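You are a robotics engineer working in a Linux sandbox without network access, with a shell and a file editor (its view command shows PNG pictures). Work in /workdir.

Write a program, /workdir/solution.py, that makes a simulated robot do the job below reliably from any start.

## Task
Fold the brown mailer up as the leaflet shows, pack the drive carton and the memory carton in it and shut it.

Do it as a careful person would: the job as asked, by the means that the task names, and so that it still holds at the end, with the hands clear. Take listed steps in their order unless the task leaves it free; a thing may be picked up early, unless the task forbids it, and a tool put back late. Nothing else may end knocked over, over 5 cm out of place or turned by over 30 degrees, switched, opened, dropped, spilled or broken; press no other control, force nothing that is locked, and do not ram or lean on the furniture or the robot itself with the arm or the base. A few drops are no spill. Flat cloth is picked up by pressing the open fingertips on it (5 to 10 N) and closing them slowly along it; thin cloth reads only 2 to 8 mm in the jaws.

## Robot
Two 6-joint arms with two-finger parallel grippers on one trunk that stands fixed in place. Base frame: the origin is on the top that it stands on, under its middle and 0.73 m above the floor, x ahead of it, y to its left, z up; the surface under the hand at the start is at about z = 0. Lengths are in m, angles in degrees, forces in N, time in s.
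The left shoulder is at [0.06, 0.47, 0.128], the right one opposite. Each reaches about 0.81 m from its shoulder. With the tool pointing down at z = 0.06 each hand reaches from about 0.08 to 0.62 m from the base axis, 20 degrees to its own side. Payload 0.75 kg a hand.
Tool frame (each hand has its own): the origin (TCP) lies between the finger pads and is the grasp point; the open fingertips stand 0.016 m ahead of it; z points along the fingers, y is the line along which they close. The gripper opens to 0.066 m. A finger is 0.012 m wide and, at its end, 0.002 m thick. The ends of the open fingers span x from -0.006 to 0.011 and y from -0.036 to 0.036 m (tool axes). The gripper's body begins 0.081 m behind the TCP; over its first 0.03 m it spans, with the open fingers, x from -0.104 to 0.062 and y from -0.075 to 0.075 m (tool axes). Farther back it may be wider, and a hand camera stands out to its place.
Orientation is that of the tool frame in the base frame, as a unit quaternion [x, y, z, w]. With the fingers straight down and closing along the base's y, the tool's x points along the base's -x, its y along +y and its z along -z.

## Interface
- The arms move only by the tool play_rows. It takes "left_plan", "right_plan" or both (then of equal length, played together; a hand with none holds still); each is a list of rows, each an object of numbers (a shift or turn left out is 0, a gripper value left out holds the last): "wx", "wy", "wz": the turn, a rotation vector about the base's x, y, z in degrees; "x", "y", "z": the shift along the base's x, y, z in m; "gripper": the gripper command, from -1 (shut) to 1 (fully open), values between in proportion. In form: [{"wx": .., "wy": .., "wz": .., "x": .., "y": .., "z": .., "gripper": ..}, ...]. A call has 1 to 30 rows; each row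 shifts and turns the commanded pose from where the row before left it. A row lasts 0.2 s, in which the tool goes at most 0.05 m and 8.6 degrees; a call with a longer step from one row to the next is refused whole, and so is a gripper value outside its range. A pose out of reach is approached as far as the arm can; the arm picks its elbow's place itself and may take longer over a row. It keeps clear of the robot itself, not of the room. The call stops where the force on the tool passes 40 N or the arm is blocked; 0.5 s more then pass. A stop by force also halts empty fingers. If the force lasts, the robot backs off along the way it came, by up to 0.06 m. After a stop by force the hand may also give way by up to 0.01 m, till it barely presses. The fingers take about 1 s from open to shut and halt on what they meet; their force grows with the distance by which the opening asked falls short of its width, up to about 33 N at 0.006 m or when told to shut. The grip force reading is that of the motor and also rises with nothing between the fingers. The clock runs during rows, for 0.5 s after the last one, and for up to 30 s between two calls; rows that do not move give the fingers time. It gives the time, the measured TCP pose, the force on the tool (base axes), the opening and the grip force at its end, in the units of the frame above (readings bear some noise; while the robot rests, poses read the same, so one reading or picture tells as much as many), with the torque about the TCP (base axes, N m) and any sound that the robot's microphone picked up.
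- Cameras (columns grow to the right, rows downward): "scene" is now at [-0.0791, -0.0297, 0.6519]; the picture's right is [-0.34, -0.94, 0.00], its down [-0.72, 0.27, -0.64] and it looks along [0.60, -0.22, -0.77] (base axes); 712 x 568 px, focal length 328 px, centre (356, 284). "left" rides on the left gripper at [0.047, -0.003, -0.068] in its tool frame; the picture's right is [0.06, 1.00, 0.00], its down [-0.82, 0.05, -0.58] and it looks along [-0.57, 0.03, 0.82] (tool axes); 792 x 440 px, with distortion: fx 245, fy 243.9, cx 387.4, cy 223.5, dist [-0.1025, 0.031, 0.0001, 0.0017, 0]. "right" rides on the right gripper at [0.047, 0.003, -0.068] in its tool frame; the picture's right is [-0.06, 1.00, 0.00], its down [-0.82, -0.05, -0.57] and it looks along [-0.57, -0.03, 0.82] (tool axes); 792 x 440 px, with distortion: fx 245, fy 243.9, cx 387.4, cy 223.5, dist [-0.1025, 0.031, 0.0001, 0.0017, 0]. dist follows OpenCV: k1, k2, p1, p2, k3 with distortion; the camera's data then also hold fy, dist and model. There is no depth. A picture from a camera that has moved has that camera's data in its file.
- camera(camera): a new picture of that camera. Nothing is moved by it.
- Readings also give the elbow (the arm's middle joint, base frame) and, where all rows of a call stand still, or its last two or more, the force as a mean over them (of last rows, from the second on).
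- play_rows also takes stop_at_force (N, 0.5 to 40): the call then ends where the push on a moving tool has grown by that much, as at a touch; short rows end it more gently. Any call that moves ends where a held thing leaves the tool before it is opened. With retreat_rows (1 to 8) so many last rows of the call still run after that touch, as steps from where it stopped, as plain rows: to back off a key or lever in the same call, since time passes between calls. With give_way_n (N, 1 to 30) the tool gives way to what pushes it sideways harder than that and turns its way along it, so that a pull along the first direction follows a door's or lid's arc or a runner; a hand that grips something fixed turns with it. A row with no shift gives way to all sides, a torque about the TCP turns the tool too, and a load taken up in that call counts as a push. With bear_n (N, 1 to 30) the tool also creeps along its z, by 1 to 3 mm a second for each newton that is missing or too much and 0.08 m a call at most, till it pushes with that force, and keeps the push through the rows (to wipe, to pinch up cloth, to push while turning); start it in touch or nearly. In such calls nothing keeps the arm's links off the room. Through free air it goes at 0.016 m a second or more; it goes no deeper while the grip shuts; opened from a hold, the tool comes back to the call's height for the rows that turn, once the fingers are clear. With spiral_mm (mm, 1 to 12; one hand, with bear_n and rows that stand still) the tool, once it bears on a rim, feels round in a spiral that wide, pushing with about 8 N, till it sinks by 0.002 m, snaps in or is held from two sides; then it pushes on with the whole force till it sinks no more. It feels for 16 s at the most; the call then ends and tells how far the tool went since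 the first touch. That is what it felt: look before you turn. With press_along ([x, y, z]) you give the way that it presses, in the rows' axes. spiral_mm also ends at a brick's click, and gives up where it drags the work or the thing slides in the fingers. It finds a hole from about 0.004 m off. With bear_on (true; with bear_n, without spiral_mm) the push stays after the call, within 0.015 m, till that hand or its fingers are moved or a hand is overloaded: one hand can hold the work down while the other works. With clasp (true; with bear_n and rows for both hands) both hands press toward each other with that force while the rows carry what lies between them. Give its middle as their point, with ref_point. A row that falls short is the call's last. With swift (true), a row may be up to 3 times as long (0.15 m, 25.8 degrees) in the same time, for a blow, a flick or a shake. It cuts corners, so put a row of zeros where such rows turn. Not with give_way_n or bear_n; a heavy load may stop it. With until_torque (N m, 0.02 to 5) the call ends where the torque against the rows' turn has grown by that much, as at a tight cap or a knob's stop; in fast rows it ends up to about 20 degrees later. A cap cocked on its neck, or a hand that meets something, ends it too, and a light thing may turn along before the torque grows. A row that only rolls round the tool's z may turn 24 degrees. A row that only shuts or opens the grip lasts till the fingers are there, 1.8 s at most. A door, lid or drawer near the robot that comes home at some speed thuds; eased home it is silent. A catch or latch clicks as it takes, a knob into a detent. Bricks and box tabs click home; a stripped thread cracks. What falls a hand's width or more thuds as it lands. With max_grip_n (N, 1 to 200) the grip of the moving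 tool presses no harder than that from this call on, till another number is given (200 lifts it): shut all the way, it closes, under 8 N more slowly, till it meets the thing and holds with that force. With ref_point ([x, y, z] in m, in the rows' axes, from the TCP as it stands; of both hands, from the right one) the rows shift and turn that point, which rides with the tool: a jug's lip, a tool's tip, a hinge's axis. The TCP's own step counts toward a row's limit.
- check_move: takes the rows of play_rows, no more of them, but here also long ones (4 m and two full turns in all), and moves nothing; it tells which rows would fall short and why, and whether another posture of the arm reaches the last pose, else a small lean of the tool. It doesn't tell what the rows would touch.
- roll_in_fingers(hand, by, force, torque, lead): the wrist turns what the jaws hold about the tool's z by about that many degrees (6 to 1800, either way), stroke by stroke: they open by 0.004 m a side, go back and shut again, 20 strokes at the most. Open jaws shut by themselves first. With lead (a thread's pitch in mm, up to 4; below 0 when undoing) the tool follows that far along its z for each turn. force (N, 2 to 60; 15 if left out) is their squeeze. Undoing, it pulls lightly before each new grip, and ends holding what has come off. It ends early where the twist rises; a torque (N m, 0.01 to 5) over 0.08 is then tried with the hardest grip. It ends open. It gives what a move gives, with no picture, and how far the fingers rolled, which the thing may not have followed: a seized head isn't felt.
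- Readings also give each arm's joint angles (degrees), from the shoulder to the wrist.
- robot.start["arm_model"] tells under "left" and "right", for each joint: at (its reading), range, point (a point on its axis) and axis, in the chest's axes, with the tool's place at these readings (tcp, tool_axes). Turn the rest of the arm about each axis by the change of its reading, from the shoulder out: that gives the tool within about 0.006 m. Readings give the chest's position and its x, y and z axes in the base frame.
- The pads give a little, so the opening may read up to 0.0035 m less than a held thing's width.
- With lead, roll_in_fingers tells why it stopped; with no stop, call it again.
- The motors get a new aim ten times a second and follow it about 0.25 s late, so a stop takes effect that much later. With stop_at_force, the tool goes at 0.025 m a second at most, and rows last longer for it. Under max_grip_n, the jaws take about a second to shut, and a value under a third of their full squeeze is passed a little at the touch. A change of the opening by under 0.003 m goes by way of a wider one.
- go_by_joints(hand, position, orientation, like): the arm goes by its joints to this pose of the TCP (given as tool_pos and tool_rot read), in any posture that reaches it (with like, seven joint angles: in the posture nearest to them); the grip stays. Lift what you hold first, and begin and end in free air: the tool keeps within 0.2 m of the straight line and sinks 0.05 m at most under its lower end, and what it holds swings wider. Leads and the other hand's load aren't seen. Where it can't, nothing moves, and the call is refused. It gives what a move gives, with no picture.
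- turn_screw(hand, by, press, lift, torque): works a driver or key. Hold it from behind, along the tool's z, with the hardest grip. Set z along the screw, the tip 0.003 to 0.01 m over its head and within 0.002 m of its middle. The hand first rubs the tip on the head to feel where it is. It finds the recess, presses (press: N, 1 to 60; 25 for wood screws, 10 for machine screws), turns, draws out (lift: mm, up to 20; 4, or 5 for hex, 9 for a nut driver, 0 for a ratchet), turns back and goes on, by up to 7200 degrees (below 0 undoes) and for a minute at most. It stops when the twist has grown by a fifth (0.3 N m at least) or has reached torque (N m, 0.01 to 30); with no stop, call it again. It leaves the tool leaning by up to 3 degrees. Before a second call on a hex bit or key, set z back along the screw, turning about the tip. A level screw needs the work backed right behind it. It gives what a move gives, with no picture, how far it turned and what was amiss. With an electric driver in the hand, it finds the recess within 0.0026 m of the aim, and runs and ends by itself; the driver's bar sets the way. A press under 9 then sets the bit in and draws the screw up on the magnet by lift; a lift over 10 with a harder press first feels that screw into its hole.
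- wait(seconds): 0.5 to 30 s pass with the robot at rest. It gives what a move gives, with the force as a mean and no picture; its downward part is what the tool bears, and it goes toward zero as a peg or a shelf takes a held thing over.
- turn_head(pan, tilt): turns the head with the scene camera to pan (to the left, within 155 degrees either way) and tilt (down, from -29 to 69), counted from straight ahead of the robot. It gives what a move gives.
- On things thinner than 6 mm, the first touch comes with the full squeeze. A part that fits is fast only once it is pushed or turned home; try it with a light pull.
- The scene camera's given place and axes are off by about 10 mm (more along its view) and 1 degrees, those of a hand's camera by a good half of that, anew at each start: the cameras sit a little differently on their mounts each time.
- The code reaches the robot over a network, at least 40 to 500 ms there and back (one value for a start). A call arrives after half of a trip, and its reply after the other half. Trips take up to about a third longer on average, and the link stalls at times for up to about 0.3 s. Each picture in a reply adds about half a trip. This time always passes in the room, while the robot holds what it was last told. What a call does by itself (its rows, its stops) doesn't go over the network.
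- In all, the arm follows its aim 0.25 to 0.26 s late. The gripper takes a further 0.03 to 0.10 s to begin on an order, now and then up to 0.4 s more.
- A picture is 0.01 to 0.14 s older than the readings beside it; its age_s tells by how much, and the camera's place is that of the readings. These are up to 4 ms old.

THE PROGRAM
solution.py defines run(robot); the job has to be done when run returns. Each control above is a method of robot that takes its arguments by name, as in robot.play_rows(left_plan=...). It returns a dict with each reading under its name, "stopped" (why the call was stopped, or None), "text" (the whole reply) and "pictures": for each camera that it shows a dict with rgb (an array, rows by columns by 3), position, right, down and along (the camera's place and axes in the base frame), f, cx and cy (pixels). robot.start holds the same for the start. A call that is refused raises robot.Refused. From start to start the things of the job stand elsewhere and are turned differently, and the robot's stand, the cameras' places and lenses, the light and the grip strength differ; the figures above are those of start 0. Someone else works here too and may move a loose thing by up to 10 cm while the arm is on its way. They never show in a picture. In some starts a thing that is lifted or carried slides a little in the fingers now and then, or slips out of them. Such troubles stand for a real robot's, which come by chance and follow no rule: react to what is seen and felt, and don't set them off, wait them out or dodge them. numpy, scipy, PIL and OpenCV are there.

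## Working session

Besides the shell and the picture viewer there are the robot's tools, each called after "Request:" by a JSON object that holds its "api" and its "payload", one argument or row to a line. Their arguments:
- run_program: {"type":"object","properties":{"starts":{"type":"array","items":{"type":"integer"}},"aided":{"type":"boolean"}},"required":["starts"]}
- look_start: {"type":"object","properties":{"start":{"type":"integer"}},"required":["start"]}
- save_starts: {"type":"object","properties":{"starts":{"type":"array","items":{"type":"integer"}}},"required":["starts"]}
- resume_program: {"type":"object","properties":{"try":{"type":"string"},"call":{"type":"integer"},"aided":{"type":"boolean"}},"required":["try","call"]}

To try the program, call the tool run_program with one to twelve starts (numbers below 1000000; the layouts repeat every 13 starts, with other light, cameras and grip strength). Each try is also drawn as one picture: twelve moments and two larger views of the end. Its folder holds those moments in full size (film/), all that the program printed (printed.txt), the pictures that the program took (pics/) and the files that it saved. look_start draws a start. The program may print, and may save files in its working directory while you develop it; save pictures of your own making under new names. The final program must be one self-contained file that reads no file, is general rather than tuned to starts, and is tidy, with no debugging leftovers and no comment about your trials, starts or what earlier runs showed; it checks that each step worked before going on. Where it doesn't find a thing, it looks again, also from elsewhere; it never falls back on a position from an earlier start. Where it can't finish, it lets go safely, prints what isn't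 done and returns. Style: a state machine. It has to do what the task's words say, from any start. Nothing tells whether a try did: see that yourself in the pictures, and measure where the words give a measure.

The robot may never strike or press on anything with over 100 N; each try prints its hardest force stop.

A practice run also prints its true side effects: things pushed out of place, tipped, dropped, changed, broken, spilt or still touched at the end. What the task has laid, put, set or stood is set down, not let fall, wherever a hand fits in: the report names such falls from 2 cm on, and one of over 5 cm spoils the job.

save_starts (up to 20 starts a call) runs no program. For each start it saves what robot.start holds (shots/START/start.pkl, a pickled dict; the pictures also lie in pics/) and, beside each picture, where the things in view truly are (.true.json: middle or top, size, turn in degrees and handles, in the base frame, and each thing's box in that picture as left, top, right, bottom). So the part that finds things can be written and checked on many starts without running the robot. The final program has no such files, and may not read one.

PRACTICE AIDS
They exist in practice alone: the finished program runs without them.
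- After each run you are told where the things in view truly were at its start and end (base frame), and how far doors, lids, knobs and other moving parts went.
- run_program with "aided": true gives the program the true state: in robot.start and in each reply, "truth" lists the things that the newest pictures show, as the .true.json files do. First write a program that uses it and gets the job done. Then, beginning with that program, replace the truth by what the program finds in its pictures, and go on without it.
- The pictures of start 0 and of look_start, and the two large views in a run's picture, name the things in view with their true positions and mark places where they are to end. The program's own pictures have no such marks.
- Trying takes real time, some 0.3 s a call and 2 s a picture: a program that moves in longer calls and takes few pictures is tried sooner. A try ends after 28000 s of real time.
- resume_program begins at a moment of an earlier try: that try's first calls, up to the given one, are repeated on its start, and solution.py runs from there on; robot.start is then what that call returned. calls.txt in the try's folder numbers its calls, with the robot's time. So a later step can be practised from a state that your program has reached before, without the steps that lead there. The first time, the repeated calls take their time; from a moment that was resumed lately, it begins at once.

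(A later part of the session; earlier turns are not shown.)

```bash
cd /workdir && sed -n 1,520p src/job.py
```

```text
# ---------------------------------------------------------------- the job
# Places are in mm here. They are written for the left side of the box and mirrored for the right.

HAND = {1: "left", -1: "right"}
MIRROR = np.diag([1.0, -1, 1, 1])
Carton = namedtuple("Carton", "hue length width height x y")    # x, y: where in the box the hand is to leave it
CARTONS = {"drive carton": Carton(108, 104, 54, 18, -10, 30), "memory carton": Carton(65, 88, 46, 17, 3, -35)}
EAR = ("front ear", 1)                                          # the ear by which the blank is first gripped
DOWN = pointing(0, 90)
PLACE = {"x": 6, "y": 6, "yaw": 2}                              # how far a mailer on the table may be off
STANDING = {**PLACE, "x": 8, "back": 3, "lid": 2, "flap": 6}    # the same for the open box
HELD = {"x": 7, "y": 6, "yaw": 3, "tilt": 3, "lift": 1.5, "roll": 1, "front": 3, "back": 4, "lid": 1.5}
TIPPED = {**HELD, "x": 18, "tilt": 9, "lift": 3, "front": 9, "back": 9}
PACKING = {"x": 260, "y": 0, "yaw": -9}                         # where the right forearm clears the upright lid
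LID_STATES = ("fold_wings", "turn_box", "grip_flap", "tuck_flap", "press_lid")


def placed(position, rotation, point=TIP):
    """The pose of a hand that has a point of its own at the position."""
    return pose(np.asarray(position, float) / 1000 - rotation @ point, rotation)


def mirrored(frame, side):
    return frame if side > 0 else MIRROR @ frame @ MIRROR


def fingertip(which, opening=OPEN):
    return TIP + [0, which * (opening / 2 + 0.001), 0]


def backed(tool, distance):
    return tool @ pose((0, 0, -distance / 1000))


def spot(panel, angles, point):
    """Where a point of the flat blank gets to when the creases are folded."""
    return apply(folded(panel, angles), np.asarray(point, float) / 1000) * 1000


def apart(a, b):
    """How far, at the most, the corners of two box frames lie from each other."""
    corners = np.array([(0.06, 0.1, 0), (-0.06, -0.1, 0), (0.06, -0.1, 0)])
    return np.linalg.norm(apply(a, corners) - apply(b, corners), axis=1).max() * 1000


def require(condition, problem):
    if not condition:
        raise Failed(problem)


class Job:
    """A state machine: each state is a method that checks its own work and names the next state."""

    def __init__(self, robot):
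        self.rig = Rig(robot)
        self.arms = self.rig.arms
        self.eyes = Eyes(self.rig)
        self.shape = {"x": 280, "y": 40, "yaw": 0}      # what is known of the mailer
        self.side = -1                                  # the side that is being built
        self.views = []                                 # the pictures that this was last drawn from
        self.holder = None                              # the hand that holds the mailer,
        self.held_panel = self.grasp = None             # by which panel and where on it,
        self.sink = 0                                   # and how many mm into the table it aims
        self.ground = 0                                 # the height at which the left fingertip feels the table
        self.load = None                                # where the carton in the right hand was picked up
        self.loose = 1                                  # the side whose tabs are the likelier not to have clicked
        self.failures = Counter()                       # how often each state has failed
        self.failed = None                              # the state that failed last
        self.to_do = ["front wall", "back wall", "right wall", "left wall", *CARTONS, "lid wings", "tuck flap", "lid"]

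    def run(self, state="survey"):
        while state != "done":
            state = self.step(state)
        print("Not done: " + ", ".join(self.to_do) if self.to_do else "The mailer is folded, packed and shut.")

    def step(self, state):
        try:
            return getattr(self, state)()
        except (Failed, self.rig.robot.Refused) as failure:
            print(f"{state}: {failure}")
            if state == "give_up":
                return "done"
            if state != "recover":
                self.failed = state
            self.failures[self.failed] += 1
            return "recover" if self.failures[self.failed] < 5 else "give_up"

    def done(self, part):
        if part in self.to_do:
            self.to_do.remove(part)

    # ------------------------------------------------------------ tools of the states

    @property
    def box(self):
        return box_of(self.shape)

    def at(self, side, position, rotation, point=TIP):
        return self.box @ mirrored(placed(position, rotation, point), side)

    def over(self, side, position, heading, dip, point=TIP):
        """Like at, but heading and dip count from the table, however the box is tipped."""
        tipped = (turn(Z, -self.shape["yaw"]) @ self.box)[:3, :3]
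        return self.at(side, position, mirrored(pose(rotation=tipped), side)[:3, :3].T @ pointing(heading, dip), point)

    @staticmethod
    def parked(side):
        return mirrored(placed((285, 285, 190), pointing(-40, 80)), side)

    def park(self, *sides):
        self.rig.move({HAND[side]: self.parked(side) for side in sides}, speed=0.2)

    def withdraw(self, side):
        """A hand lets go of the mailer, backs off and parks."""
        hand = HAND[side]
        arm = self.arms[hand]
        if 0.001 < arm.opening < 0.036:
            self.rig.move({}, grip={hand: 0.036}, hold=3, max_grip_n=200)
        away = backed(arm.tool, 70 * (arm.tool[2, 3] < 0.18))
        self.rig.move({hand: [away, pose(max(0.18 - away[2, 3], 0) * Z) @ away]}, speed=0.08, free=False)
        self.park(side)

    def doubts(self, shape):
        """How badly a shape goes with the table under it and with the hand that holds it."""
        frames = frames_of(shape)
        heights = np.einsum("nj,nj->n", frames[PIECE_PANEL, 2, :3], PIECE_MIDDLE) + frames[PIECE_PANEL, 2, 3]
        misfits = [min(heights.min() - 0.0005, 0) / 0.003]
        if self.holder:
            grasp = self.grasp_of(shape)
            misfits += [*(apply(grasp, TIP) - apply(self.grasp, TIP)) / [0.005, 0.005, 0.004], *(grasp - self.grasp)[:3, 1] / 0.09]
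        return np.array(misfits)

    def look(self, spread, expect=None, hands=(), scan=None):
        """Brings what is known of the mailer up to date; tells how far it lay from where it was thought to."""
        views = [self.eyes.view(name) for name in ("scene", *hands)]
        guess = {**self.shape, **(expect or {})}
        fits = [fit_shape(views, guess, spread, self.doubts)]
        if not self.holder and agreement(views, fits[0][0]) < 0.85:
            fits += [fit_shape(views, other, {**spread, **PLACE}, self.doubts) for other in hunt_shape(views[:1], guess, 120, 75)]
        shape = max(fits, key=lambda fit: fit[1])[0]
        if scan:
            shape = max(({**shape, **dict(zip(scan, angles))} for angles in product(*scan.values())),
                        key=lambda other: evidence(views[-1:], other, 2) - sum(abs(other[name] - guess.get(name, 0)) for name in scan) / 10)
            shape = fit_shape(views, shape, {**spread, **dict.fromkeys(scan, 3)}, self.doubts)[0]
        require(agreement(views, shape) > 0.6, "the mailer is not seen")
        self.shape, self.views = shape, views
        self.feel_front()
        return apart(box_of(guess), self.box)

    def feel_front(self):
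        """The jaws that hold the front wall tell its angle better than a picture."""
        if self.holder and self.held_panel == "front":
            x, _, z = self.arms[self.holder].tool[:3, 1] @ self.box[:3, :3]
            self.shape["front"] = np.degrees(np.arctan2(z, x) + np.pi / 2) % 180

    def approach(self, paths, spread=PLACE, **options):
        """Brings hands to their places by the mailer and makes sure that it still lies there."""
        self.rig.place(paths(), **{"tolerance": 0.003, **options})
        shifted = self.look(spread)
        require(shifted < 20, "the mailer has been moved")
        if shifted > 2:
            self.rig.place({hand: path[-1] if isinstance(path, list) else path for hand, path in paths().items()}, tolerance=0.003)

    def hold(self, side, panel):
        """Notes that a hand holds a panel."""
        self.holder, self.held_panel, self.sink = HAND[side], panel, 0
        arm = self.arms[self.holder]
        if self.rig.miss(self.holder, arm.goal) > 0.007:
            self.rig.move({self.holder: arm.tool}, speed=0.05, free=False)
        self.feel_front()
        self.grasp = self.grasp_of(self.shape)

    def grasp_of(self, shape):
        """The holder's pose on the panel that it holds."""
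        return np.linalg.inv(box_of(shape) @ folded(self.held_panel, shape)) @ self.arms[self.holder].tool

    def carry(self, speed=0.1, sink=None, **goal):
        """The holder leads the mailer into another posture, aiming so many mm (sink) into the table."""
        def panel(posture):
            return box_of(posture) @ folded(self.held_panel, posture)

        start = {name: self.shape.get(name, 0) for name in ("x", "y", "yaw", "tilt", "roll", "lift", "front")}
        start["lift"] -= max(self.sink, 0)
        self.sink = self.sink if sink is None else sink
        goal = {**start, "roll": 0, "lift": -self.sink, **goal}
        grasp = np.linalg.inv(panel(start)) @ self.arms[self.holder].goal
        path = [panel({name: start[name] + share * (goal[name] - start[name]) for name in start}) @ grasp
                for share in np.linspace(0, 1, 5)[1:]]
        self.rig.move({self.holder: path}, speed, free=False, hold=2)
        require(self.arms[self.holder].opening > 0.001, "the mailer has slipped out")
        self.shape.update(goal, lift=max(goal["lift"], 0))

    def lean(self, force=15):
        """The holder presses the tipped mailer down, so that the table keeps it from sliding."""
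        for _ in range(4):
            lack = force - self.arms[self.holder].force[2]
            if lack > 2 and self.sink < 22:
                self.carry(0.03, sink=self.sink + min(lack, 7))

    def tip(self, **goal):
        """Brings the mailer, lying on its back wall, to a tilt and its front wall to an angle."""
        for _ in range(5):
            self.carry(0.05, **goal)
            self.lean()
            self.look(TIPPED, {"back": goal["tilt"]} if self.side < 0 else {})
            if all(abs(self.shape[name] - goal[name]) < {"tilt": 3, "front": 2}[name] for name in goal):
                return
        raise Failed("the mailer does not lie on its back wall")

    # ------------------------------------------------------------ states

    def survey(self):
        """Finds the blank, and from its pictures the errors of the cameras and the joints."""
        self.rig.settle()
        self.rig.move({HAND[side]: self.parked(side) for side in HAND}, speed=0.2, grip=dict.fromkeys(HANDS, OPEN))
        for pan, tilt in ((0, 60), (0, 50), (-20, 58), (20, 58)):
            self.rig.call("turn_head", pan=pan, tilt=tilt)
            scene = self.eyes.view("scene")
            blank = hunt_shape([scene], {"x": 280, "y": 40, "yaw": 0}, 180, 66)[0]
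            scene.camera = self.eyes.register(scene, blank)
            if agreement([scene], blank) > 0.7:
                break
        else:
            raise Failed("the flat mailer is not found")
        views = [scene]
        for position, bearing in (((250, 150, 150), (-60, 55, -80)), ((320, 100, 100), (-10, 90, -70)),
                                  ((370, 230, 140), (-130, 55, -80)), ((360, 220, 140), (-90, 45, 30)),
                                  ((170, 90, 150), (-80, 55, 40)), ((245, 165, 110), (-30, 55, 100))):
            self.rig.move({HAND[side]: mirrored(placed(position, pointing(*bearing)), side) for side in HAND}, speed=0.2, hold=1)
            views += [self.eyes.view(hand) for hand in HANDS]
        self.park(1, -1)
        self.shape = self.eyes.calibrate(views, blank)
        require(np.median([agreement([view], self.shape) for view in views]) > 0.6, "the pictures of the blank disagree")
        require(self.look(PLACE) < 10, "the blank has been moved")
        return "align"

    def align(self):
        """Slides the blank under two fingertips to where both arms work best."""
        goal = {"x": 255, "y": 65, "yaw": 15}

        def tip(side, shape, height):
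            return box_of(shape) @ placed((0, side * 140, height), pointing(-side * 70 - 0.7 * shape["yaw"], 78))

        def pressing(side, shape):
            reach = np.linalg.norm((tip(side, shape, 0)[:3, 3] - self.arms[HAND[side]].points[0])[:2])
            return tip(side, shape, card[side] - 100 * reach ** 3)      # an arm is the softer the farther it reaches

        card = dict.fromkeys(HAND, 4.5)
        for _ in range(7):
            off = {name: goal[name] - self.shape[name] for name in goal}
            if max(abs(off["x"]), abs(off["y"]), 2.5 * abs(off["yaw"])) < 12:
                self.rig.move({HAND[side]: tip(side, self.shape, 110) for side in HAND})
                return "grip_front" if self.shape.get("front", 0) > 25 else "raise_front" if self.shape.get(EAR, 0) > 17 else "lift_ear"
            self.approach(lambda: {HAND[side]: tip(side, self.shape, 25) for side in HAND}, grip=dict.fromkeys(HANDS, 0))
            way = [{name: self.shape[name] + share * (off[name] + np.clip(0.3 * off[name], -6, 6)) for name in goal}
                   for share in np.linspace(0, 1, 4)]
            self.rig.move({HAND[side]: pressing(side, way[0]) for side in HAND}, speed=0.03)
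            card = {side: apply(self.arms[hand].tool, TIP)[2] * 1000 for side, hand in HAND.items()}
            self.rig.move({HAND[side]: [pressing(side, shape) for shape in way[1:]] + [tip(side, way[-1], 25)] for side in HAND},
                          speed=0.05, free=False)
            self.look({"x": 12, "y": 12, "yaw": 4}, goal)
        raise Failed("the blank does not slide")

    def lift_ear(self):
        """The right hand pins the blank; a left fingertip bears on the edge of the front ear and raises it."""
        lower, pin, rod = fingertip(1), pointing(90, 55, 90), pointing(-149, 66, -90)
        edge, outward = np.array([112.0, 137, 0]), np.array([*cos_sin(31), 0])
        self.rig.move({"right": self.at(1, (-40, -60, 60), pin), "left": self.at(1, (90, 170, 80), pointing(-120, 75, -45))},
                      grip={"left": OPEN, "right": 0})
        self.rig.move({"right": self.at(1, (-35, 40, 30), pin), "left": self.at(1, edge + 12 * outward + 50 * Z, rod, lower)})
        for _ in range(5):
            self.approach(lambda: {"right": self.at(1, (-33, 50, 20), pin), "left": self.at(1, edge + 10 * outward + 12 * Z, rod, lower)})
            radial = (apply(self.box, edge / 1000) - self.arms["left"].points[0]) * [1, 1, 0] @ self.box[:3, :3]
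            radial /= np.linalg.norm(radial)
            push = -24 * (outward - 0.6 * (outward @ radial) * radial)
            self.rig.move({"right": self.at(1, (-33, 45, -15), pin), "left": self.at(1, edge + 10 * outward - 8 * Z, rod, lower)}, speed=0.04)
            self.ground = apply(self.arms["left"].tool, lower)[2] * 1000
            self.rig.move({"left": self.at(1, edge + push + (self.ground - 5.5) * Z, rod, lower)}, speed=0.04, free=False)
            self.rig.move({"left": [self.at(1, spot(EAR, {EAR: angle, "front": angle / 4}, edge) + share * push, rod, lower)
                                    for angle, share in ((0, 0.6), (15, 0.6), (30, 0.7), (46, 0.9))]}, speed=0.03, free=False)
            self.rig.move({"left": self.at(1, edge + 20 * outward + 35 * Z, rod, lower), "right": self.at(1, (-33, 45, 20), pin)},
                          speed=0.06, free=False)
            self.look({**PLACE, "front": 1}, {EAR: 28}, hands=["left"], scan={EAR: range(0, 50, 3)})
            if self.shape[EAR] > 17:
                return "raise_front"
        raise Failed("the front ear does not come off the table")

    def raise_front(self):
        """The left hand slips a finger under the raised ear, grips it and creases the front wall by it."""
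        lower, pin = fingertip(1), pointing(90, 55, 90)
        grasp = placed((88, 105, HALF), pointing(-120, 0, -90))
        scoop = (folded(EAR, {EAR: 58}) @ grasp)[:3, :3]

        def by_ear(front):
            return self.box @ folded(EAR, {EAR: min(80, 58 + 0.4 * front), "front": front}) @ grasp

        self.approach(lambda: {"left": self.at(1, (112, 165, 30), scoop, lower), "right": self.at(1, (0, -15, 30), pin)},
                      grip={"left": OPEN, "right": 0}, tolerance=0.006)
        self.rig.place({"left": self.at(1, (105, 160, self.ground + 6), scoop, lower), "right": self.at(1, (0, -15, 20), pin)}, tolerance=0.003)
        self.rig.move({"right": self.at(1, (0, -20, -15), pin)}, speed=0.05)
        self.rig.move({"left": [self.at(1, (x, y, self.ground + z), scoop, lower) for x, y, z in ((98, 135, 5), (87, 102, 8))]}, speed=0.05)
        self.rig.move({"left": by_ear(0)}, speed=0.015, grip={"left": [0.012]}, free=False, hold=1)
        self.rig.move({}, grip={"left": 0}, hold=4)
        require(self.arms["left"].opening > 0.001, "the front ear is not gripped")
        self.rig.move({"left": [by_ear(front) for front in (15, 30, 45, 60, 72, 85)]}, speed=0.06, free=False, hold=3)
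        self.rig.move({"left": by_ear(55)}, speed=0.06, free=False)
        self.rig.move({}, grip={"left": 0.03}, hold=3)
        self.rig.move({"left": backed(by_ear(55), 70)}, speed=0.08, free=False)
        self.rig.move({"right": self.at(1, (0, -25, 40), pin)}, speed=0.06, free=False)
        self.rig.move({"right": self.at(1, (-40, -190, 130), pointing(40, 70)), "left": self.at(1, (80, 130, 120), pointing(-90, 85))})
        self.look({**PLACE, "front": 6, EAR: 6}, {"front": 44, EAR: 46}, scan={"front": range(0, 70, 4)})
        require(self.shape["front"] > 25, "the front wall does not stay up")
        self.done("front wall")
        return "grip_front"

    def grip_front(self):
        """The left hand takes the front wall upright between its jaws; it holds the mailer by it from now on."""
        def astride(front, depth=0):
            return self.box @ folded("front", {"front": front}) @ placed((75 + depth, 45, HALF), turn(Y, 90)[:3, :3] @ pointing(-90, 63))

        slope = np.clip(self.shape["front"] + 8, 50, 90)
        self.approach(lambda: {"left": [backed(astride(slope, 10), 90), backed(astride(slope, 10), 62)]}, grip={"left": 0.05})
        self.rig.move({"left": astride(slope, 10)}, speed=0.06)
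        self.rig.move({"left": astride(slope)}, speed=0.02, grip={"left": 0.012}, hold=2)
        self.rig.move({}, grip={"left": 0}, hold=4)
        require(0.001 < self.arms["left"].opening < 0.004, "the front wall is not gripped")
        self.rig.move({"left": [astride(front) for front in np.linspace(slope, 90, 4)[1:]]}, speed=0.06, free=False, hold=2)
        self.look({**PLACE, "front": 1}, {"front": 90})
        self.hold(1, "front")
        return "raise_back"

    def raise_back(self):
        """The right hand pins the back wall while the left tips the floor up and over against it."""
        pin = pointing(-30, 50, -30)
        self.carry(x=360, y=60, yaw=4)
        self.look(HELD)
        flat = dict(self.shape)
        self.rig.place({"right": [self.at(-1, (-114, 130, 90), pin), self.at(-1, (-114, 80, 20), pin)]}, grip={"right": 0}, tolerance=0.003)
        self.rig.move({"right": self.at(-1, (-112, 82, -12), pin)}, speed=0.04)
        self.carry(tilt=50, front=50)
        self.carry(tilt=95, front=30, sink=8)
        self.lean()
        self.rig.move({"right": [box_of(flat) @ mirrored(placed(position, pin), -1)
                                 for position in ((-118, 84, 10), (-170, 140, 20), (-150, 230, 90))]}, speed=0.08, free=False)
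        self.carry(tilt=120)
        self.carry(tilt=60, front=50, sink=0, x=375)
        self.carry(tilt=0, front=90)
        self.carry(x=299, yaw=0)
        self.look({**HELD, "back": 3}, {"back": 53}, scan={"back": range(0, 80, 2)})
        require(self.shape["back"] > 34, "the back wall does not stay up")
        self.done("back wall")
        return "fold_ears"

    def fold_ears(self):
        """The free hand pushes the two ears of its side far round, so that they stay about square."""
        side = self.side
        ears = [("back ear", side), ("front ear", side)][::side]
        for _ in range(3):
            for ear in dropwhile(lambda ear: self.shape.get(ear, 0) > 66, ears):
                self.push_ear(ear[0])
            self.rig.move({HAND[side]: self.at(side, (0, 205, 75), pointing(-90, 80))}, grip={HAND[side]: OPEN}, hold=2)
            self.look(HELD, dict.fromkeys(ears, 78), hands=[HAND[side]])
            for ear in ears:
                self.shape[ear] = max(range(0, 140, 4), key=lambda angle: brown_cover(self.views[1], {**self.shape, ear: angle}, ear))
            if min(self.shape[ear] for ear in ears) > 66:
                self.rig.move({HAND[side]: self.at(side, (40, 250, 120), pointing(-90, 70))}, grip={HAND[side]: 0})
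                return "lay_back"
        raise Failed(f"the ears on the {HAND[side]} do not stay folded")

    def push_ear(self, name):
        side, hand = self.side, HAND[self.side]
        wall, way = ("front", 1) if name == "front ear" else ("back", -1)

        def tip(angle):
            return spot((name, 1), {wall: self.shape[wall], (name, 1): angle}, (way * 96, 133, -3))

        def finger(angle):
            upright = self.shape["back"] > 70       # the hand then has to keep off the lid's wing
            swing = 25 * np.clip(angle / 90, 0, 1) * upright
            return pointing(-90, 45, -90) if way > 0 else pointing(-100 - swing, 42 - 8 * upright, -90)

        behind = tip(-25) + 14 * min(way, 0) * X
        self.rig.place({hand: [self.at(side, behind + (0, 45, 20), finger(0)), self.at(side, behind + 3 * Z, finger(0))]},
                       tolerance=0.004, grip={hand: 0})
        self.rig.place({hand: [self.at(side, tip(angle), finger(angle)) for angle in (0, 30, 60, 90, 120, 155)]}, speed=0.08, tolerance=0.004)
        self.rig.move({hand: [self.at(side, tip(100), finger(100)), self.at(side, (way * 25, 170, 50), finger(0))]}, speed=0.1, free=False)

    def lay_back(self):
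        """Tips the mailer onto its back wall, short of square: the ears then stand clear of the side wall's crease."""
        if self.side < 0:
            self.carry(tilt=45, front=70, sink=-8, x=390, y=60, yaw=3)
            self.carry(tilt=88, front=78, sink=-10, x=410)
            self.carry(0.05, sink=6)
            self.look(TIPPED, {"back": 88})
            require(self.shape["tilt"] > 70, "the mailer does not tip onto its back wall")
            self.lean()
            self.tip(tilt=80, front=80)
        else:
            self.carry(0.05, sink=-12)
            self.carry(tilt=86, x=399, y=0, yaw=0)
            self.carry(0.05, sink=4)
            self.look({**HELD, "x": 10, "tilt": 7})
            require(self.shape["tilt"] > 70, "the mailer does not tip onto its back wall")
        return "roll_inner" if self.shape.get(("outer", self.side), 0) > 30 else "raise_side"

    def raise_side(self):
        """A fingertip sweeps the side wall up against the ears."""
        side = self.side
        hand = HAND[side]

        def behind(angle, reach):
            cos, sin = cos_sin(angle)
            return 37, 98 + reach * cos + 6 * sin, HALF + reach * sin - 6 * cos

        self.rig.place({hand: [self.over(side, (100, 220, 40), -100, 60), self.over(side, (100, 260, -30), -115, 60),
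                               self.over(side, (35, 200, -25), -115, 60)]}, grip={hand: 0}, tolerance=0.004)
        self.rig.move({hand: [self.over(side, behind(angle, reach), heading, dip) for angle, reach, heading, dip in (
            (0, 100, -115, 60), (20, 100, -115, 60), (40, 100, -115, 60), (60, 95, -105, 50), (88, 85, -105, 50))]}, speed=0.06, free=False)
        self.rig.move({hand: self.over(side, (35, 175, 70), -100, 55)})
        self.look({**HELD, ("outer", side): 6}, {("outer", side): 52, ("front ear", side): 87, ("back ear", side): 87},
                  scan={("outer", side): range(0, 90, 4)})
        require(self.shape["outer", side] > 30, f"the {hand} side wall does not stay up")
        return "roll_inner"

    def span(self, outer, inner, x=-5, dip=22):
        """The pose and opening that put the working hand's fingertips at two (y, z) places in the box."""
        gap = np.subtract(outer, inner)
        opening = (np.hypot(*gap) - 2) / 1000
        return self.over(self.side, (x, *inner), np.degrees(np.arctan2(gap[1], gap[0])), dip, fingertip(-1, opening)), opening

    def stroke(self, spans, exact=False, **options):
        hand = HAND[self.side]
        poses, openings = map(list, zip(*spans))
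        if exact:
            self.rig.place({hand: poses}, grip={hand: openings}, **options)
        else:
            self.rig.move({hand: poses}, grip={hand: openings}, free=False, **options)

    def roll_inner(self):
        """One finger keeps the outer wall upright while the other rolls the inner wall over and down to its slots."""
        side = self.side
        hand, outer, top, inner = HAND[side], ("outer", side), ("top", side), ("inner", side)
        spread = {**HELD, outer: 3, top: 8, inner: 8}
        clicks = self.rig.clicks
        self.stroke([(self.over(side, position, heading, dip), 0.05) for position, heading, dip in (
            ((35, 205, 45), -95, 62), ((40, 235, 25), -65, 78), ((35, 260, 25), -10, 68), ((10, 265, 30), -3, 42), ((-2, 245, 25), -28, 28))]
                    + [self.span((212, 26), (172, 58), dip=30)], exact=True, tolerance=0.003)
        to_come = 91 - self.shape["tilt"]       # each degree of tilt brings the wall a millimetre along the fingers
        self.stroke([self.span((174, 39), (135, 72), dip=27), self.span((139, 45 + to_come), (102, 81 + to_come))], speed=0.06)
        self.shape.update({outer: 89, top: 4, inner: 3, ("front ear", side): 90, ("back ear", side): 90})
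        self.tip(tilt=90, **({"front": 85} if side < 0 else {}))
        self.stroke([self.span((122, 48), (85, 84)), self.span((102, 50), (64, 85)), self.span((100, 46), (54, 72))], speed=0.04)
        self.look(spread, {top: 60, inner: 13})
        self.stroke([self.span((100, 38), (54, 56)), self.span((100, 25), (63, 35), -12, 26)], speed=0.04)
        self.look(spread, {top: 80, inner: 40})
        self.stroke([self.span((101, 12), (76, 12), -18, 28)], exact=True, speed=0.04, tolerance=0.002)
        self.stroke([self.span((101, 22), (84, 22), -18, 28), self.span((101, 32), (88.5, 32), -18, 28)], speed=0.015)
        self.look(spread, {outer: 90, top: 78, inner: 100})
        if self.rig.clicks < clicks + 2:
            self.seat_tabs()
        if self.rig.clicks < clicks + 2:
            self.loose = side
        self.shape.update({outer: 90, top: 80, inner: 100})
        return "hand_over" if side < 0 else "leave_wall"

    def seat_tabs(self):
        """Squeezes the double wall, then leans on it with a light grip: its foot swings over the slots."""
        hand = HAND[self.side]
        self.rig.move({}, grip={hand: 0}, hold=5)
        self.rig.move({}, grip={hand: 0}, hold=5, max_grip_n=10)
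        upright, pivot = self.arms[hand].tool, apply(self.box, (0, self.side * 0.094, 0.045))
        self.rig.move({hand: [turn(self.side * self.box[:3, 0], angle, pivot) @ upright for angle in (5, 10, 15, 19)]},
                      speed=0.02, hold=2, free=False)
        self.rig.move({hand: upright}, grip={hand: 0.02}, hold=3, free=False, max_grip_n=200)

    def hand_over(self):
        """The right hand takes the finished right wall, and stands the mailer up for its left side."""
        self.rig.place({"right": self.over(-1, (-10, 94.5, 14), 0, 30)}, grip={"right": 0.024}, speed=0.06)
        self.rig.move({}, grip={"right": 0}, hold=5)
        require(0.006 < self.arms["right"].opening < 0.012, "the right wall is not double")
        self.rig.move({}, grip={"left": 0.05}, hold=3)
        self.rig.move({"left": backed(self.arms["left"].tool, 80)}, speed=0.08)
        self.rig.move({"left": [self.over(1, (80, 130, 100), -30, 50), self.parked(1)]})
        self.holder = None
        self.look(HELD)
        self.hold(-1, "floor")
        self.carry(tilt=0, sink=2, x=309, y=0, yaw=0)
        self.look(HELD)
        self.done("right wall")
        self.side = 1
        return "fold_ears"

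    def take_wall(self):
        """The right hand takes the finished right wall from above, and brings the box back to the middle."""
        grip = lambda: self.at(-1, (-10, 94.5, 14), pointing(0, 120))
        self.approach(lambda: {"right": [backed(grip(), 150), backed(grip(), 80)]}, STANDING, grip={"right": 0.045})
        self.rig.place({"right": grip()}, speed=0.06, tolerance=0.003)
        self.rig.move({}, grip={"right": 0}, hold=5)
        require(0.006 < self.arms["right"].opening < 0.012, "the right wall is not gripped")
        self.look(HELD)
        self.hold(-1, "floor")
        if "left wall" not in self.to_do:
            return "set_down"
        self.carry(tilt=0, sink=2, x=309, y=0, yaw=0)
        self.look(HELD)
        return "fold_ears"

    def leave_wall(self):
        """The left hand backs off the finished left wall."""
        self.rig.move({}, grip={"left": 0.055}, hold=2)
        self.look(HELD)
        self.rig.move({"left": [self.over(1, (-5, 95, 35), -5, 28), self.over(1, (15, 95, 90), -5, 30)]}, speed=0.08)
        self.rig.move({"left": [self.over(1, (25, 150, 95), -20, 40), self.over(1, (60, 230, 60), -50, 65)]}, speed=0.1)
        self.look(HELD, scan={("outer", 1): (52, 90), ("top", 1): (40, 80), ("inner", 1): (60, 100)})
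        require(self.shape["outer", 1] > 75, "the left wall springs open")
        self.done("left wall")
        return "set_down"
```

```bash
cd /workdir && sed -n 520,812p src/job.py
```

```text
    def set_down(self):
        """Stands the folded box on the table and lets go of it."""
        self.carry(tilt=0, sink=3, **PACKING)
        self.rig.move({}, grip={"right": 0.055}, hold=3)
        self.rig.move({"right": backed(self.arms["right"].tool, 80)}, speed=0.08)
        self.rig.move({"right": self.at(-1, (60, 200, 150), pointing(-60, 75))})
        self.holder = None
        self.look({**STANDING, "y": 8, "yaw": 3}, {"lift": 0, "roll": 0, "tilt": 0, "back": 86, "front": 84, "lid": 0})
        return "press_tabs"

    def press_tabs(self):
        """Presses the side walls down until all four tabs have been heard to click."""
        finger = turn(Y, 12)[:3, :3] @ pointing(-90, 80)        # it leans away from the lid's wing
        for x, side in product((28, 18), (self.loose, -self.loose)):
            if self.rig.clicks < 4:
                hand, aside, above = HAND[side], (60, 190, 140), (x, 93, 105)
                self.approach(lambda: {hand: [self.at(side, position, finger) for position in (aside, above, (x, 93, 76))]},
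                              STANDING, grip={hand: 0}, tolerance=0.0015)
                self.rig.move({hand: self.at(side, (x, 93, 50), finger)}, speed=0.03, hold=2)
                self.rig.move({hand: [self.at(side, position, finger) for position in (above, aside)]}, speed=0.08, free=False)
        require(self.rig.clicks >= 4, "the tabs of a side wall do not click")
        return "fetch"

    @staticmethod
    def locate(carton, view):
        place = find_carton(view, carton)
        return None if place is None else place @ turn(Z, 180 * (abs((yaw_of(place) - 30 + 180) % 360 - 180) > 90))

    def search(self, name):
        """Looks for a carton from the head, then from the right hand at one lookout after another."""
        place = self.locate(CARTONS[name], self.eyes.view("scene"))
        for position, heading in (((260, -330, 190), 0), ((290, -20, 170), 0), ((230, -200, 200), 80), ((400, -330, 170), 30)):
            if place is None:
                self.rig.move({"right": placed(position, pointing(heading, 100))}, hold=1)
                place = self.locate(CARTONS[name], self.eyes.view("right"))
        require(place is not None, f"the {name} is not found")
        return place

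    @staticmethod
    def share_within(carton, view, frame, low, high):
        """How much of what a view shows of a carton lies within a rectangle of a frame."""
        pixels = next(carton_patches(view, carton), None)
        if pixels is None:
            return 0
        spots = (view.on_level(pixels, SHELF + carton.height / 1000) - frame[:2, 3]) @ frame[:2, :2] * 1000
        return ((spots > low) & (spots < high)).all(1).mean()

    def in_box(self, carton, view):
        """Whether a carton lies within the box, and leaves room for the tuck flap."""
        front = 50 + 2 * max(self.failures["stow"] - 1, 0)
        return (self.share_within(carton, view, self.box, (-68, -97), (68, 97)) > 0.97
                and self.share_within(carton, view, self.box, (-200, -200), (front, 200)) > 0.995)

    def over_carton(self, place, height):
        """The right hand's pose over the next carton. Near the arm's own base it leans and shifts away from that."""
        x, y, _ = apply(np.linalg.inv(place), self.arms["right"].points[0]) * 1000
        share = np.sign(y) * np.clip((145 + 42 * abs(y) / np.hypot(x, y) - np.hypot(x, y)) / 25, 0, 1)
        room = (OPEN * 1000 - CARTONS[self.to_do[0]].width) / 2 - 4
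        return place @ placed((15, -share * room, height), turn(X, 15 * share)[:3, :3] @ DOWN)

    def fetch(self):
        """The right hand picks the next carton up."""
        self.park(1, -1)
        self.look(STANDING)
        if apart(self.box, box_of({**PACKING, "x": 252})) > 45:
            return "take_wall"
        name = self.to_do[0]
        if name not in CARTONS:
            return "fold_wings"
        carton, place = CARTONS[name], self.search(name)
        for height in (130, *[70 + 7 * self.failures["fetch"]] * 3):
            self.rig.place({"right": self.over_carton(place, height)}, grip={"right": OPEN}, tolerance=0.003)
            view = self.eyes.view("right")
            if self.in_box(carton, view):
                self.done(name)
                self.withdraw(-1)
                return "fetch"
            before, place = place, self.locate(carton, view)
            require(place is not None, f"the {name} has been moved")
            if height < 100 and apart(before, place) < 12:
                break
        self.rig.place({"right": self.over_carton(place, 34)})
        outline = np.array([carton.length, carton.width]) / 2 + (10, 6)
        require(self.share_within(carton, self.eyes.view("right"), place, -outline, outline) > 0.9, f"the {name} has been moved")
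        self.rig.move({"right": self.over_carton(place, 6)}, speed=0.03, again=0)
        require(self.rig.miss("right", self.over_carton(place, 6)) < 0.008, f"a finger has met the {name}")
        self.rig.move({}, grip={"right": 0}, hold=5)
        self.load = place
        require(self.is_loaded(), f"the {name} is not gripped")
        self.rig.move({"right": self.over_carton(place, 120)})
        return "stow"

    def is_loaded(self):
        return self.load is not None and abs(self.arms["right"].opening * 1000 + 2 - CARTONS[self.to_do[0]].width) < 4

    def stow(self):
        """The right hand sets the carton down against the back wall, out of the flap's way, and sees that it lies there."""
        name = self.to_do[0]
        carton = CARTONS[name]
        inside = lambda x, z: self.at(1, (x, carton.y, z), DOWN)
        self.rig.move({"right": self.at(1, (40, -150, 125), pointing(25, 90))})
        require(self.is_loaded(), f"the {name} has slipped out")
        self.approach(lambda: {"right": [inside(30, 100), inside(15, 82)]}, STANDING, tolerance=0.0015)
        require(self.is_loaded(), f"the {name} has slipped out")
        self.rig.move({"right": inside(15, 45)}, speed=0.05)
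        self.rig.place({"right": inside(14, 28)}, speed=0.05, tolerance=0.002)
        self.rig.move({"right": [inside(carton.x + 4, 26), inside(carton.x, 8)]}, speed=0.03, hold=1)
        self.rig.move({}, grip={"right": carton.width / 1000 + 0.006}, hold=4)
        self.load = None
        self.rig.move({"right": [inside(carton.x + 6, 45), inside(30, 110)]}, speed=0.08, hold=1)
        self.look(STANDING)
        packed = self.in_box(carton, self.eyes.view("right"))
        self.rig.move({"right": self.at(-1, (40, 170, 150), pointing(-30, 80))})
        require(packed, f"the {name} does not lie in the box")
        self.done(name)
        return "fetch"

    def put_back(self):
        """Sets the carton in the right hand down where it was picked up."""
        self.rig.move({"right": pose(0.08 * Z) @ self.arms["right"].tool}, speed=0.08)
        self.rig.move({"right": self.over_carton(self.load, 120)})
        self.rig.place({"right": self.over_carton(self.load, 8)}, speed=0.06, tolerance=0.003)
        self.rig.move({}, grip={"right": OPEN}, hold=4)
        self.load = None

    def on_wing(self, side, wing, lid, back, reach=31):
        cos, sin = cos_sin(10)
        grasp = placed((-197, 86.8 + reach, HALF), np.array([[sin, 0, cos], [cos, 0, -sin], [0, 1, 0]]))
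        return self.box @ mirrored(folded(("wing", 1), {"back": back, "lid": lid, ("wing", 1): wing}) @ grasp, side)

    def fold_wings(self):
        """Each hand grips a wing of the lid and folds it; together they lead the wings into the box."""
        def astride(side, reach=31):
            return self.on_wing(side, self.shape.get(("wing", side), 0), self.shape["lid"], self.shape["back"], reach)

        self.look(STANDING)
        self.approach(lambda: {HAND[side]: [backed(astride(side, 60), 110), backed(astride(side), 45)] for side in HAND},
                      STANDING, grip=dict.fromkeys(HANDS, 0.04))
        self.rig.place({HAND[side]: astride(side) for side in HAND}, speed=0.08, tolerance=0.003)
        self.rig.move({}, grip=dict.fromkeys(HANDS, 0), hold=5)
        require(min(arm.opening for arm in self.arms.values()) > 0.001, "the lid's wings are not gripped")
        self.shape.update(x=232, y=0, yaw=0)
        self.rig.move({HAND[side]: [self.on_wing(side, max(wing, self.shape.get(("wing", side), 0)), 0, 84) for wing in (0, 25, 50, 72, 94)]
                       for side in HAND}, speed=0.08, free=False, hold=1)
        self.rig.move({HAND[side]: [self.on_wing(side, wing, lid, 88) for wing, lid in ((94, 20), (93, 35), (91, 50))]
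                       for side in HAND}, speed=0.06, free=False, hold=1)
        self.look({**PLACE, "back": 1, "lid": 4}, {"back": 87, "lid": 52, ("wing", 1): 88, ("wing", -1): 88})
        require(self.shape["lid"] > 42, "the wings do not go into the box")
        self.done("lid wings")
        return "turn_box"

    def leave_lid(self, side):
        hand = HAND[side]
        self.rig.move({}, grip={hand: 0.036}, hold=3)
        behind = backed(self.arms[hand].goal, 38)
        self.rig.move({hand: behind}, speed=0.06, free=False)
        self.rig.move({hand: pose(side * 0.07 * self.box[:3, 1]) @ behind})

    def turn_box(self):
        """The right hand keeps its wing, and turns the box by it so that the left one can reach the flap."""
        self.leave_lid(1)
        self.hold(-1, "floor")
        self.carry(0.06, x=245, y=5, yaw=-22)
        self.rig.move({"left": self.at(1, (40, 190, 170), pointing(-130, 35))})
        self.look({"x": 10, "y": 10, "yaw": 5, "back": 1, "lid": 3})
        return "grip_flap"

    def on_lid(self, lid, gap):
        return self.at(-1, spot("lid", {"back": 89, "lid": lid}, (-157, 0, -gap)), pointing(-70, 55))

    def on_flap(self, flap, lid, twist=0):
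        """The left hand's grip on the flap's end, turned by so many degrees more than the flap."""
        cos, sin = cos_sin(28)
        grip = np.array([-275, 73, HALF])
        grasp = turn(Y, twist, grip / 1000) @ placed(grip, np.array([[cos, 0, -sin], [-sin, 0, -cos], [0, 1, 0]]))
        return self.box @ folded("flap", {"back": 89, "lid": lid, "flap": flap}) @ grasp

    def grip_flap(self):
        """The left hand grips the end of the tuck flap, and holds the lid by it, half open."""
        flap, lid = self.shape.get("flap", 0), self.shape["lid"] + self.shape["back"] - 89
        self.rig.place({"left": [pose(gap * self.box[:3, 1]) @ self.on_flap(flap, lid) for gap in (0.08, 0.03)]},
                       grip={"left": 0.05 if lid < 60 else 0.032}, tolerance=0.003)
        self.rig.place({"left": self.on_flap(flap, lid)}, speed=0.08)
        self.rig.move({}, grip={"left": 0}, hold=5)
        require(self.arms["left"].opening > 0.001, "the tuck flap is not gripped")
        if self.holder:
            self.leave_lid(-1)
            self.holder = None
        self.shape.update(x=245, y=5, yaw=-20)
        self.rig.move({"left": self.on_flap(flap, 48)}, speed=0.05)
        self.look({**PLACE, "back": 1, "lid": 2}, {"back": 87, "lid": 50})
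        return "tuck_flap"

    def tuck_flap(self):
        """With a right fingertip behind the foot of the box, the left hand bends the flap under the lid and lowers it
        behind the front wall. It pushes back as it does: the back wall then leans outward, which widens the gap."""
        def bent(lid, effort):
            return pose(-0.004 * effort * self.box[:3, 0]) @ self.on_flap(104, lid, 3 + 3 * effort)

        stop = pointing(-5, 63)
        self.rig.place({"right": [self.at(-1, (-30, 170, 140), pointing(-50, 75)), self.at(-1, (-82, 80, 85), pointing(-30, 78)),
                                  self.at(-1, (-80, -20, 50), pointing(-12, 68)), self.at(-1, (-76, -58, 22), stop),
                                  self.at(-1, (-67, -58, 12), stop)]}, grip={"right": 0}, tolerance=0.002)
        self.rig.move({"left": [self.on_flap(flap, 48, flap / 12) for flap in (20, 40, 60, 80) if flap > self.shape.get("flap", 0)]
                       + [bent(48, 2)]}, speed=0.08, hold=1)
        for effort in (2, 3, 4):        # the hand stays high if the flap's edge has caught on the wall's rim
            self.rig.move({"left": [bent(lid, effort) for lid in (52, 61, 68)]}, speed=0.03, free=False)
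            if self.arms["left"].tool[2, 3] < bent(68, effort)[2, 3] + 0.008:
                break
        self.rig.place({"right": [self.at(-1, (-85, -44, 32), pointing(-12, 72)), self.at(-1, (-85, -10, 95), pointing(-30, 78)),
                                  self.on_lid(68, 28)]}, tolerance=0.004, free=False)
        self.rig.move({"right": self.on_lid(68, -4)}, speed=0.04)
        self.rig.move({"left": self.on_flap(94, 68), "right": self.on_lid(72, -5)}, speed=0.03, free=False, grip={"left": 0.01}, hold=3)
        self.rig.move({"left": backed(self.on_flap(94, 68), 45)}, speed=0.05, free=False)
        self.rig.move({"right": self.on_lid(79, -6)}, speed=0.03, free=False, hold=1)
        self.look_at_lid(back=88, lid=74, flap=94)
        require(self.is_tucked(), "the tuck flap is not behind the front wall")
        self.done("tuck flap")
        return "press_lid"

    def look_at_lid(self, **expect):
        """Looks at the lid and its flap from the side, with the left hand."""
        self.rig.move({"left": self.at(1, (95, 135, 135), pointing(-100, 45))}, grip={"left": OPEN}, hold=1)
        self.look({**PLACE, "yaw": 5, "back": 1, "lid": 4}, expect, hands=["left"], scan={"lid": range(0, 99, 4), "flap": range(0, 105, 6)})

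    def is_tucked(self):
        """Outside the box the flap would spring back much farther."""
        return self.shape["flap"] > 70 and self.shape["back"] + self.shape["lid"] > 151

    def press_lid(self):
        """A fingertip presses the lid home."""
        press = pointing(-100, 40)
        self.rig.place({"left": [self.at(1, (70, 150, 135), press), self.at(1, (40, 60, 125), press)]}, grip={"left": 0}, tolerance=0.004)
        self.rig.move({"left": self.at(1, (42, 60, 56), press)}, speed=0.04, hold=3)
        self.rig.move({"left": self.at(1, (42, 60, 100), press), "right": pose(0.04 * Z) @ self.arms["right"].tool}, speed=0.05, free=False)
        self.rig.move({"left": self.at(1, (70, 150, 135), press), "right": self.parked(-1)})
        self.look_at_lid(back=86, lid=93, flap=86)
        require(self.is_tucked() and self.shape["back"] + self.shape["lid"] > 174, "the lid does not stay shut")
        self.park(1)
        self.done("tuck flap")
        self.done("lid")
        return "done"

    def clear_hands(self):
        """Takes away the hands that do not hold the mailer."""
        if self.holder and self.arms[self.holder].opening < 0.001:
            self.holder = None
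        if self.is_loaded():
            self.put_back()
        self.load = None
        for side, hand in HAND.items():
            if hand != self.holder:
                if self.failed in LID_STATES and 0.001 < self.arms[hand].opening < 0.02:
                    self.leave_lid(side)
                self.withdraw(side)

    def recover(self):
        """Clears the hands, looks afresh, and picks the state to go on from."""
        self.clear_hands()
        if self.failed == "survey":
            return "survey"
        if self.failed in LID_STATES:
            self.look_at_lid()
            if self.shape["lid"] > 30:
                return "press_lid" if self.is_tucked() else "grip_flap"
            self.look(PLACE, scan={("wing", side): range(0, 95, 6) for side in HAND})
            return "fold_wings" if max(self.shape["wing", side] for side in HAND) > 20 else "fetch"
        if self.holder:
            if self.failed in ("roll_inner", "hand_over", "leave_wall"):
                self.shape.update({("outer", self.side): 52, ("top", self.side): 40, ("inner", self.side): 50})
            self.look(TIPPED)
            if self.failed in ("lay_back", "raise_side", "roll_inner", "hand_over", "leave_wall"):
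                return "lay_back"
            if self.failed == "set_down":
                return "set_down"
            self.carry(tilt=0, front=90, sink=0, x=299, y=60 * (self.side < 0), yaw=0)
            self.look({**HELD, "back": 6})
            return "fold_ears" if self.shape.get("back", 0) > 30 else "raise_back"
        if "right wall" in self.to_do:
            self.look({**PLACE, "front": 6, EAR: 6}, {"tilt": 0, "lift": 0, "roll": 0}, scan={"front": range(0, 70, 4), EAR: range(0, 60, 4)})
            return "align"
        self.look({**STANDING, "lid": 5})
        return "take_wall" if "left wall" in self.to_do else "press_tabs"

    def give_up(self):
        """Sets down what the hands hold, and takes them away."""
        self.clear_hands()
        if self.holder:
            self.carry(tilt=0, sink=0, x=280)
            self.holder = None
            self.clear_hands()
        return "done"
```

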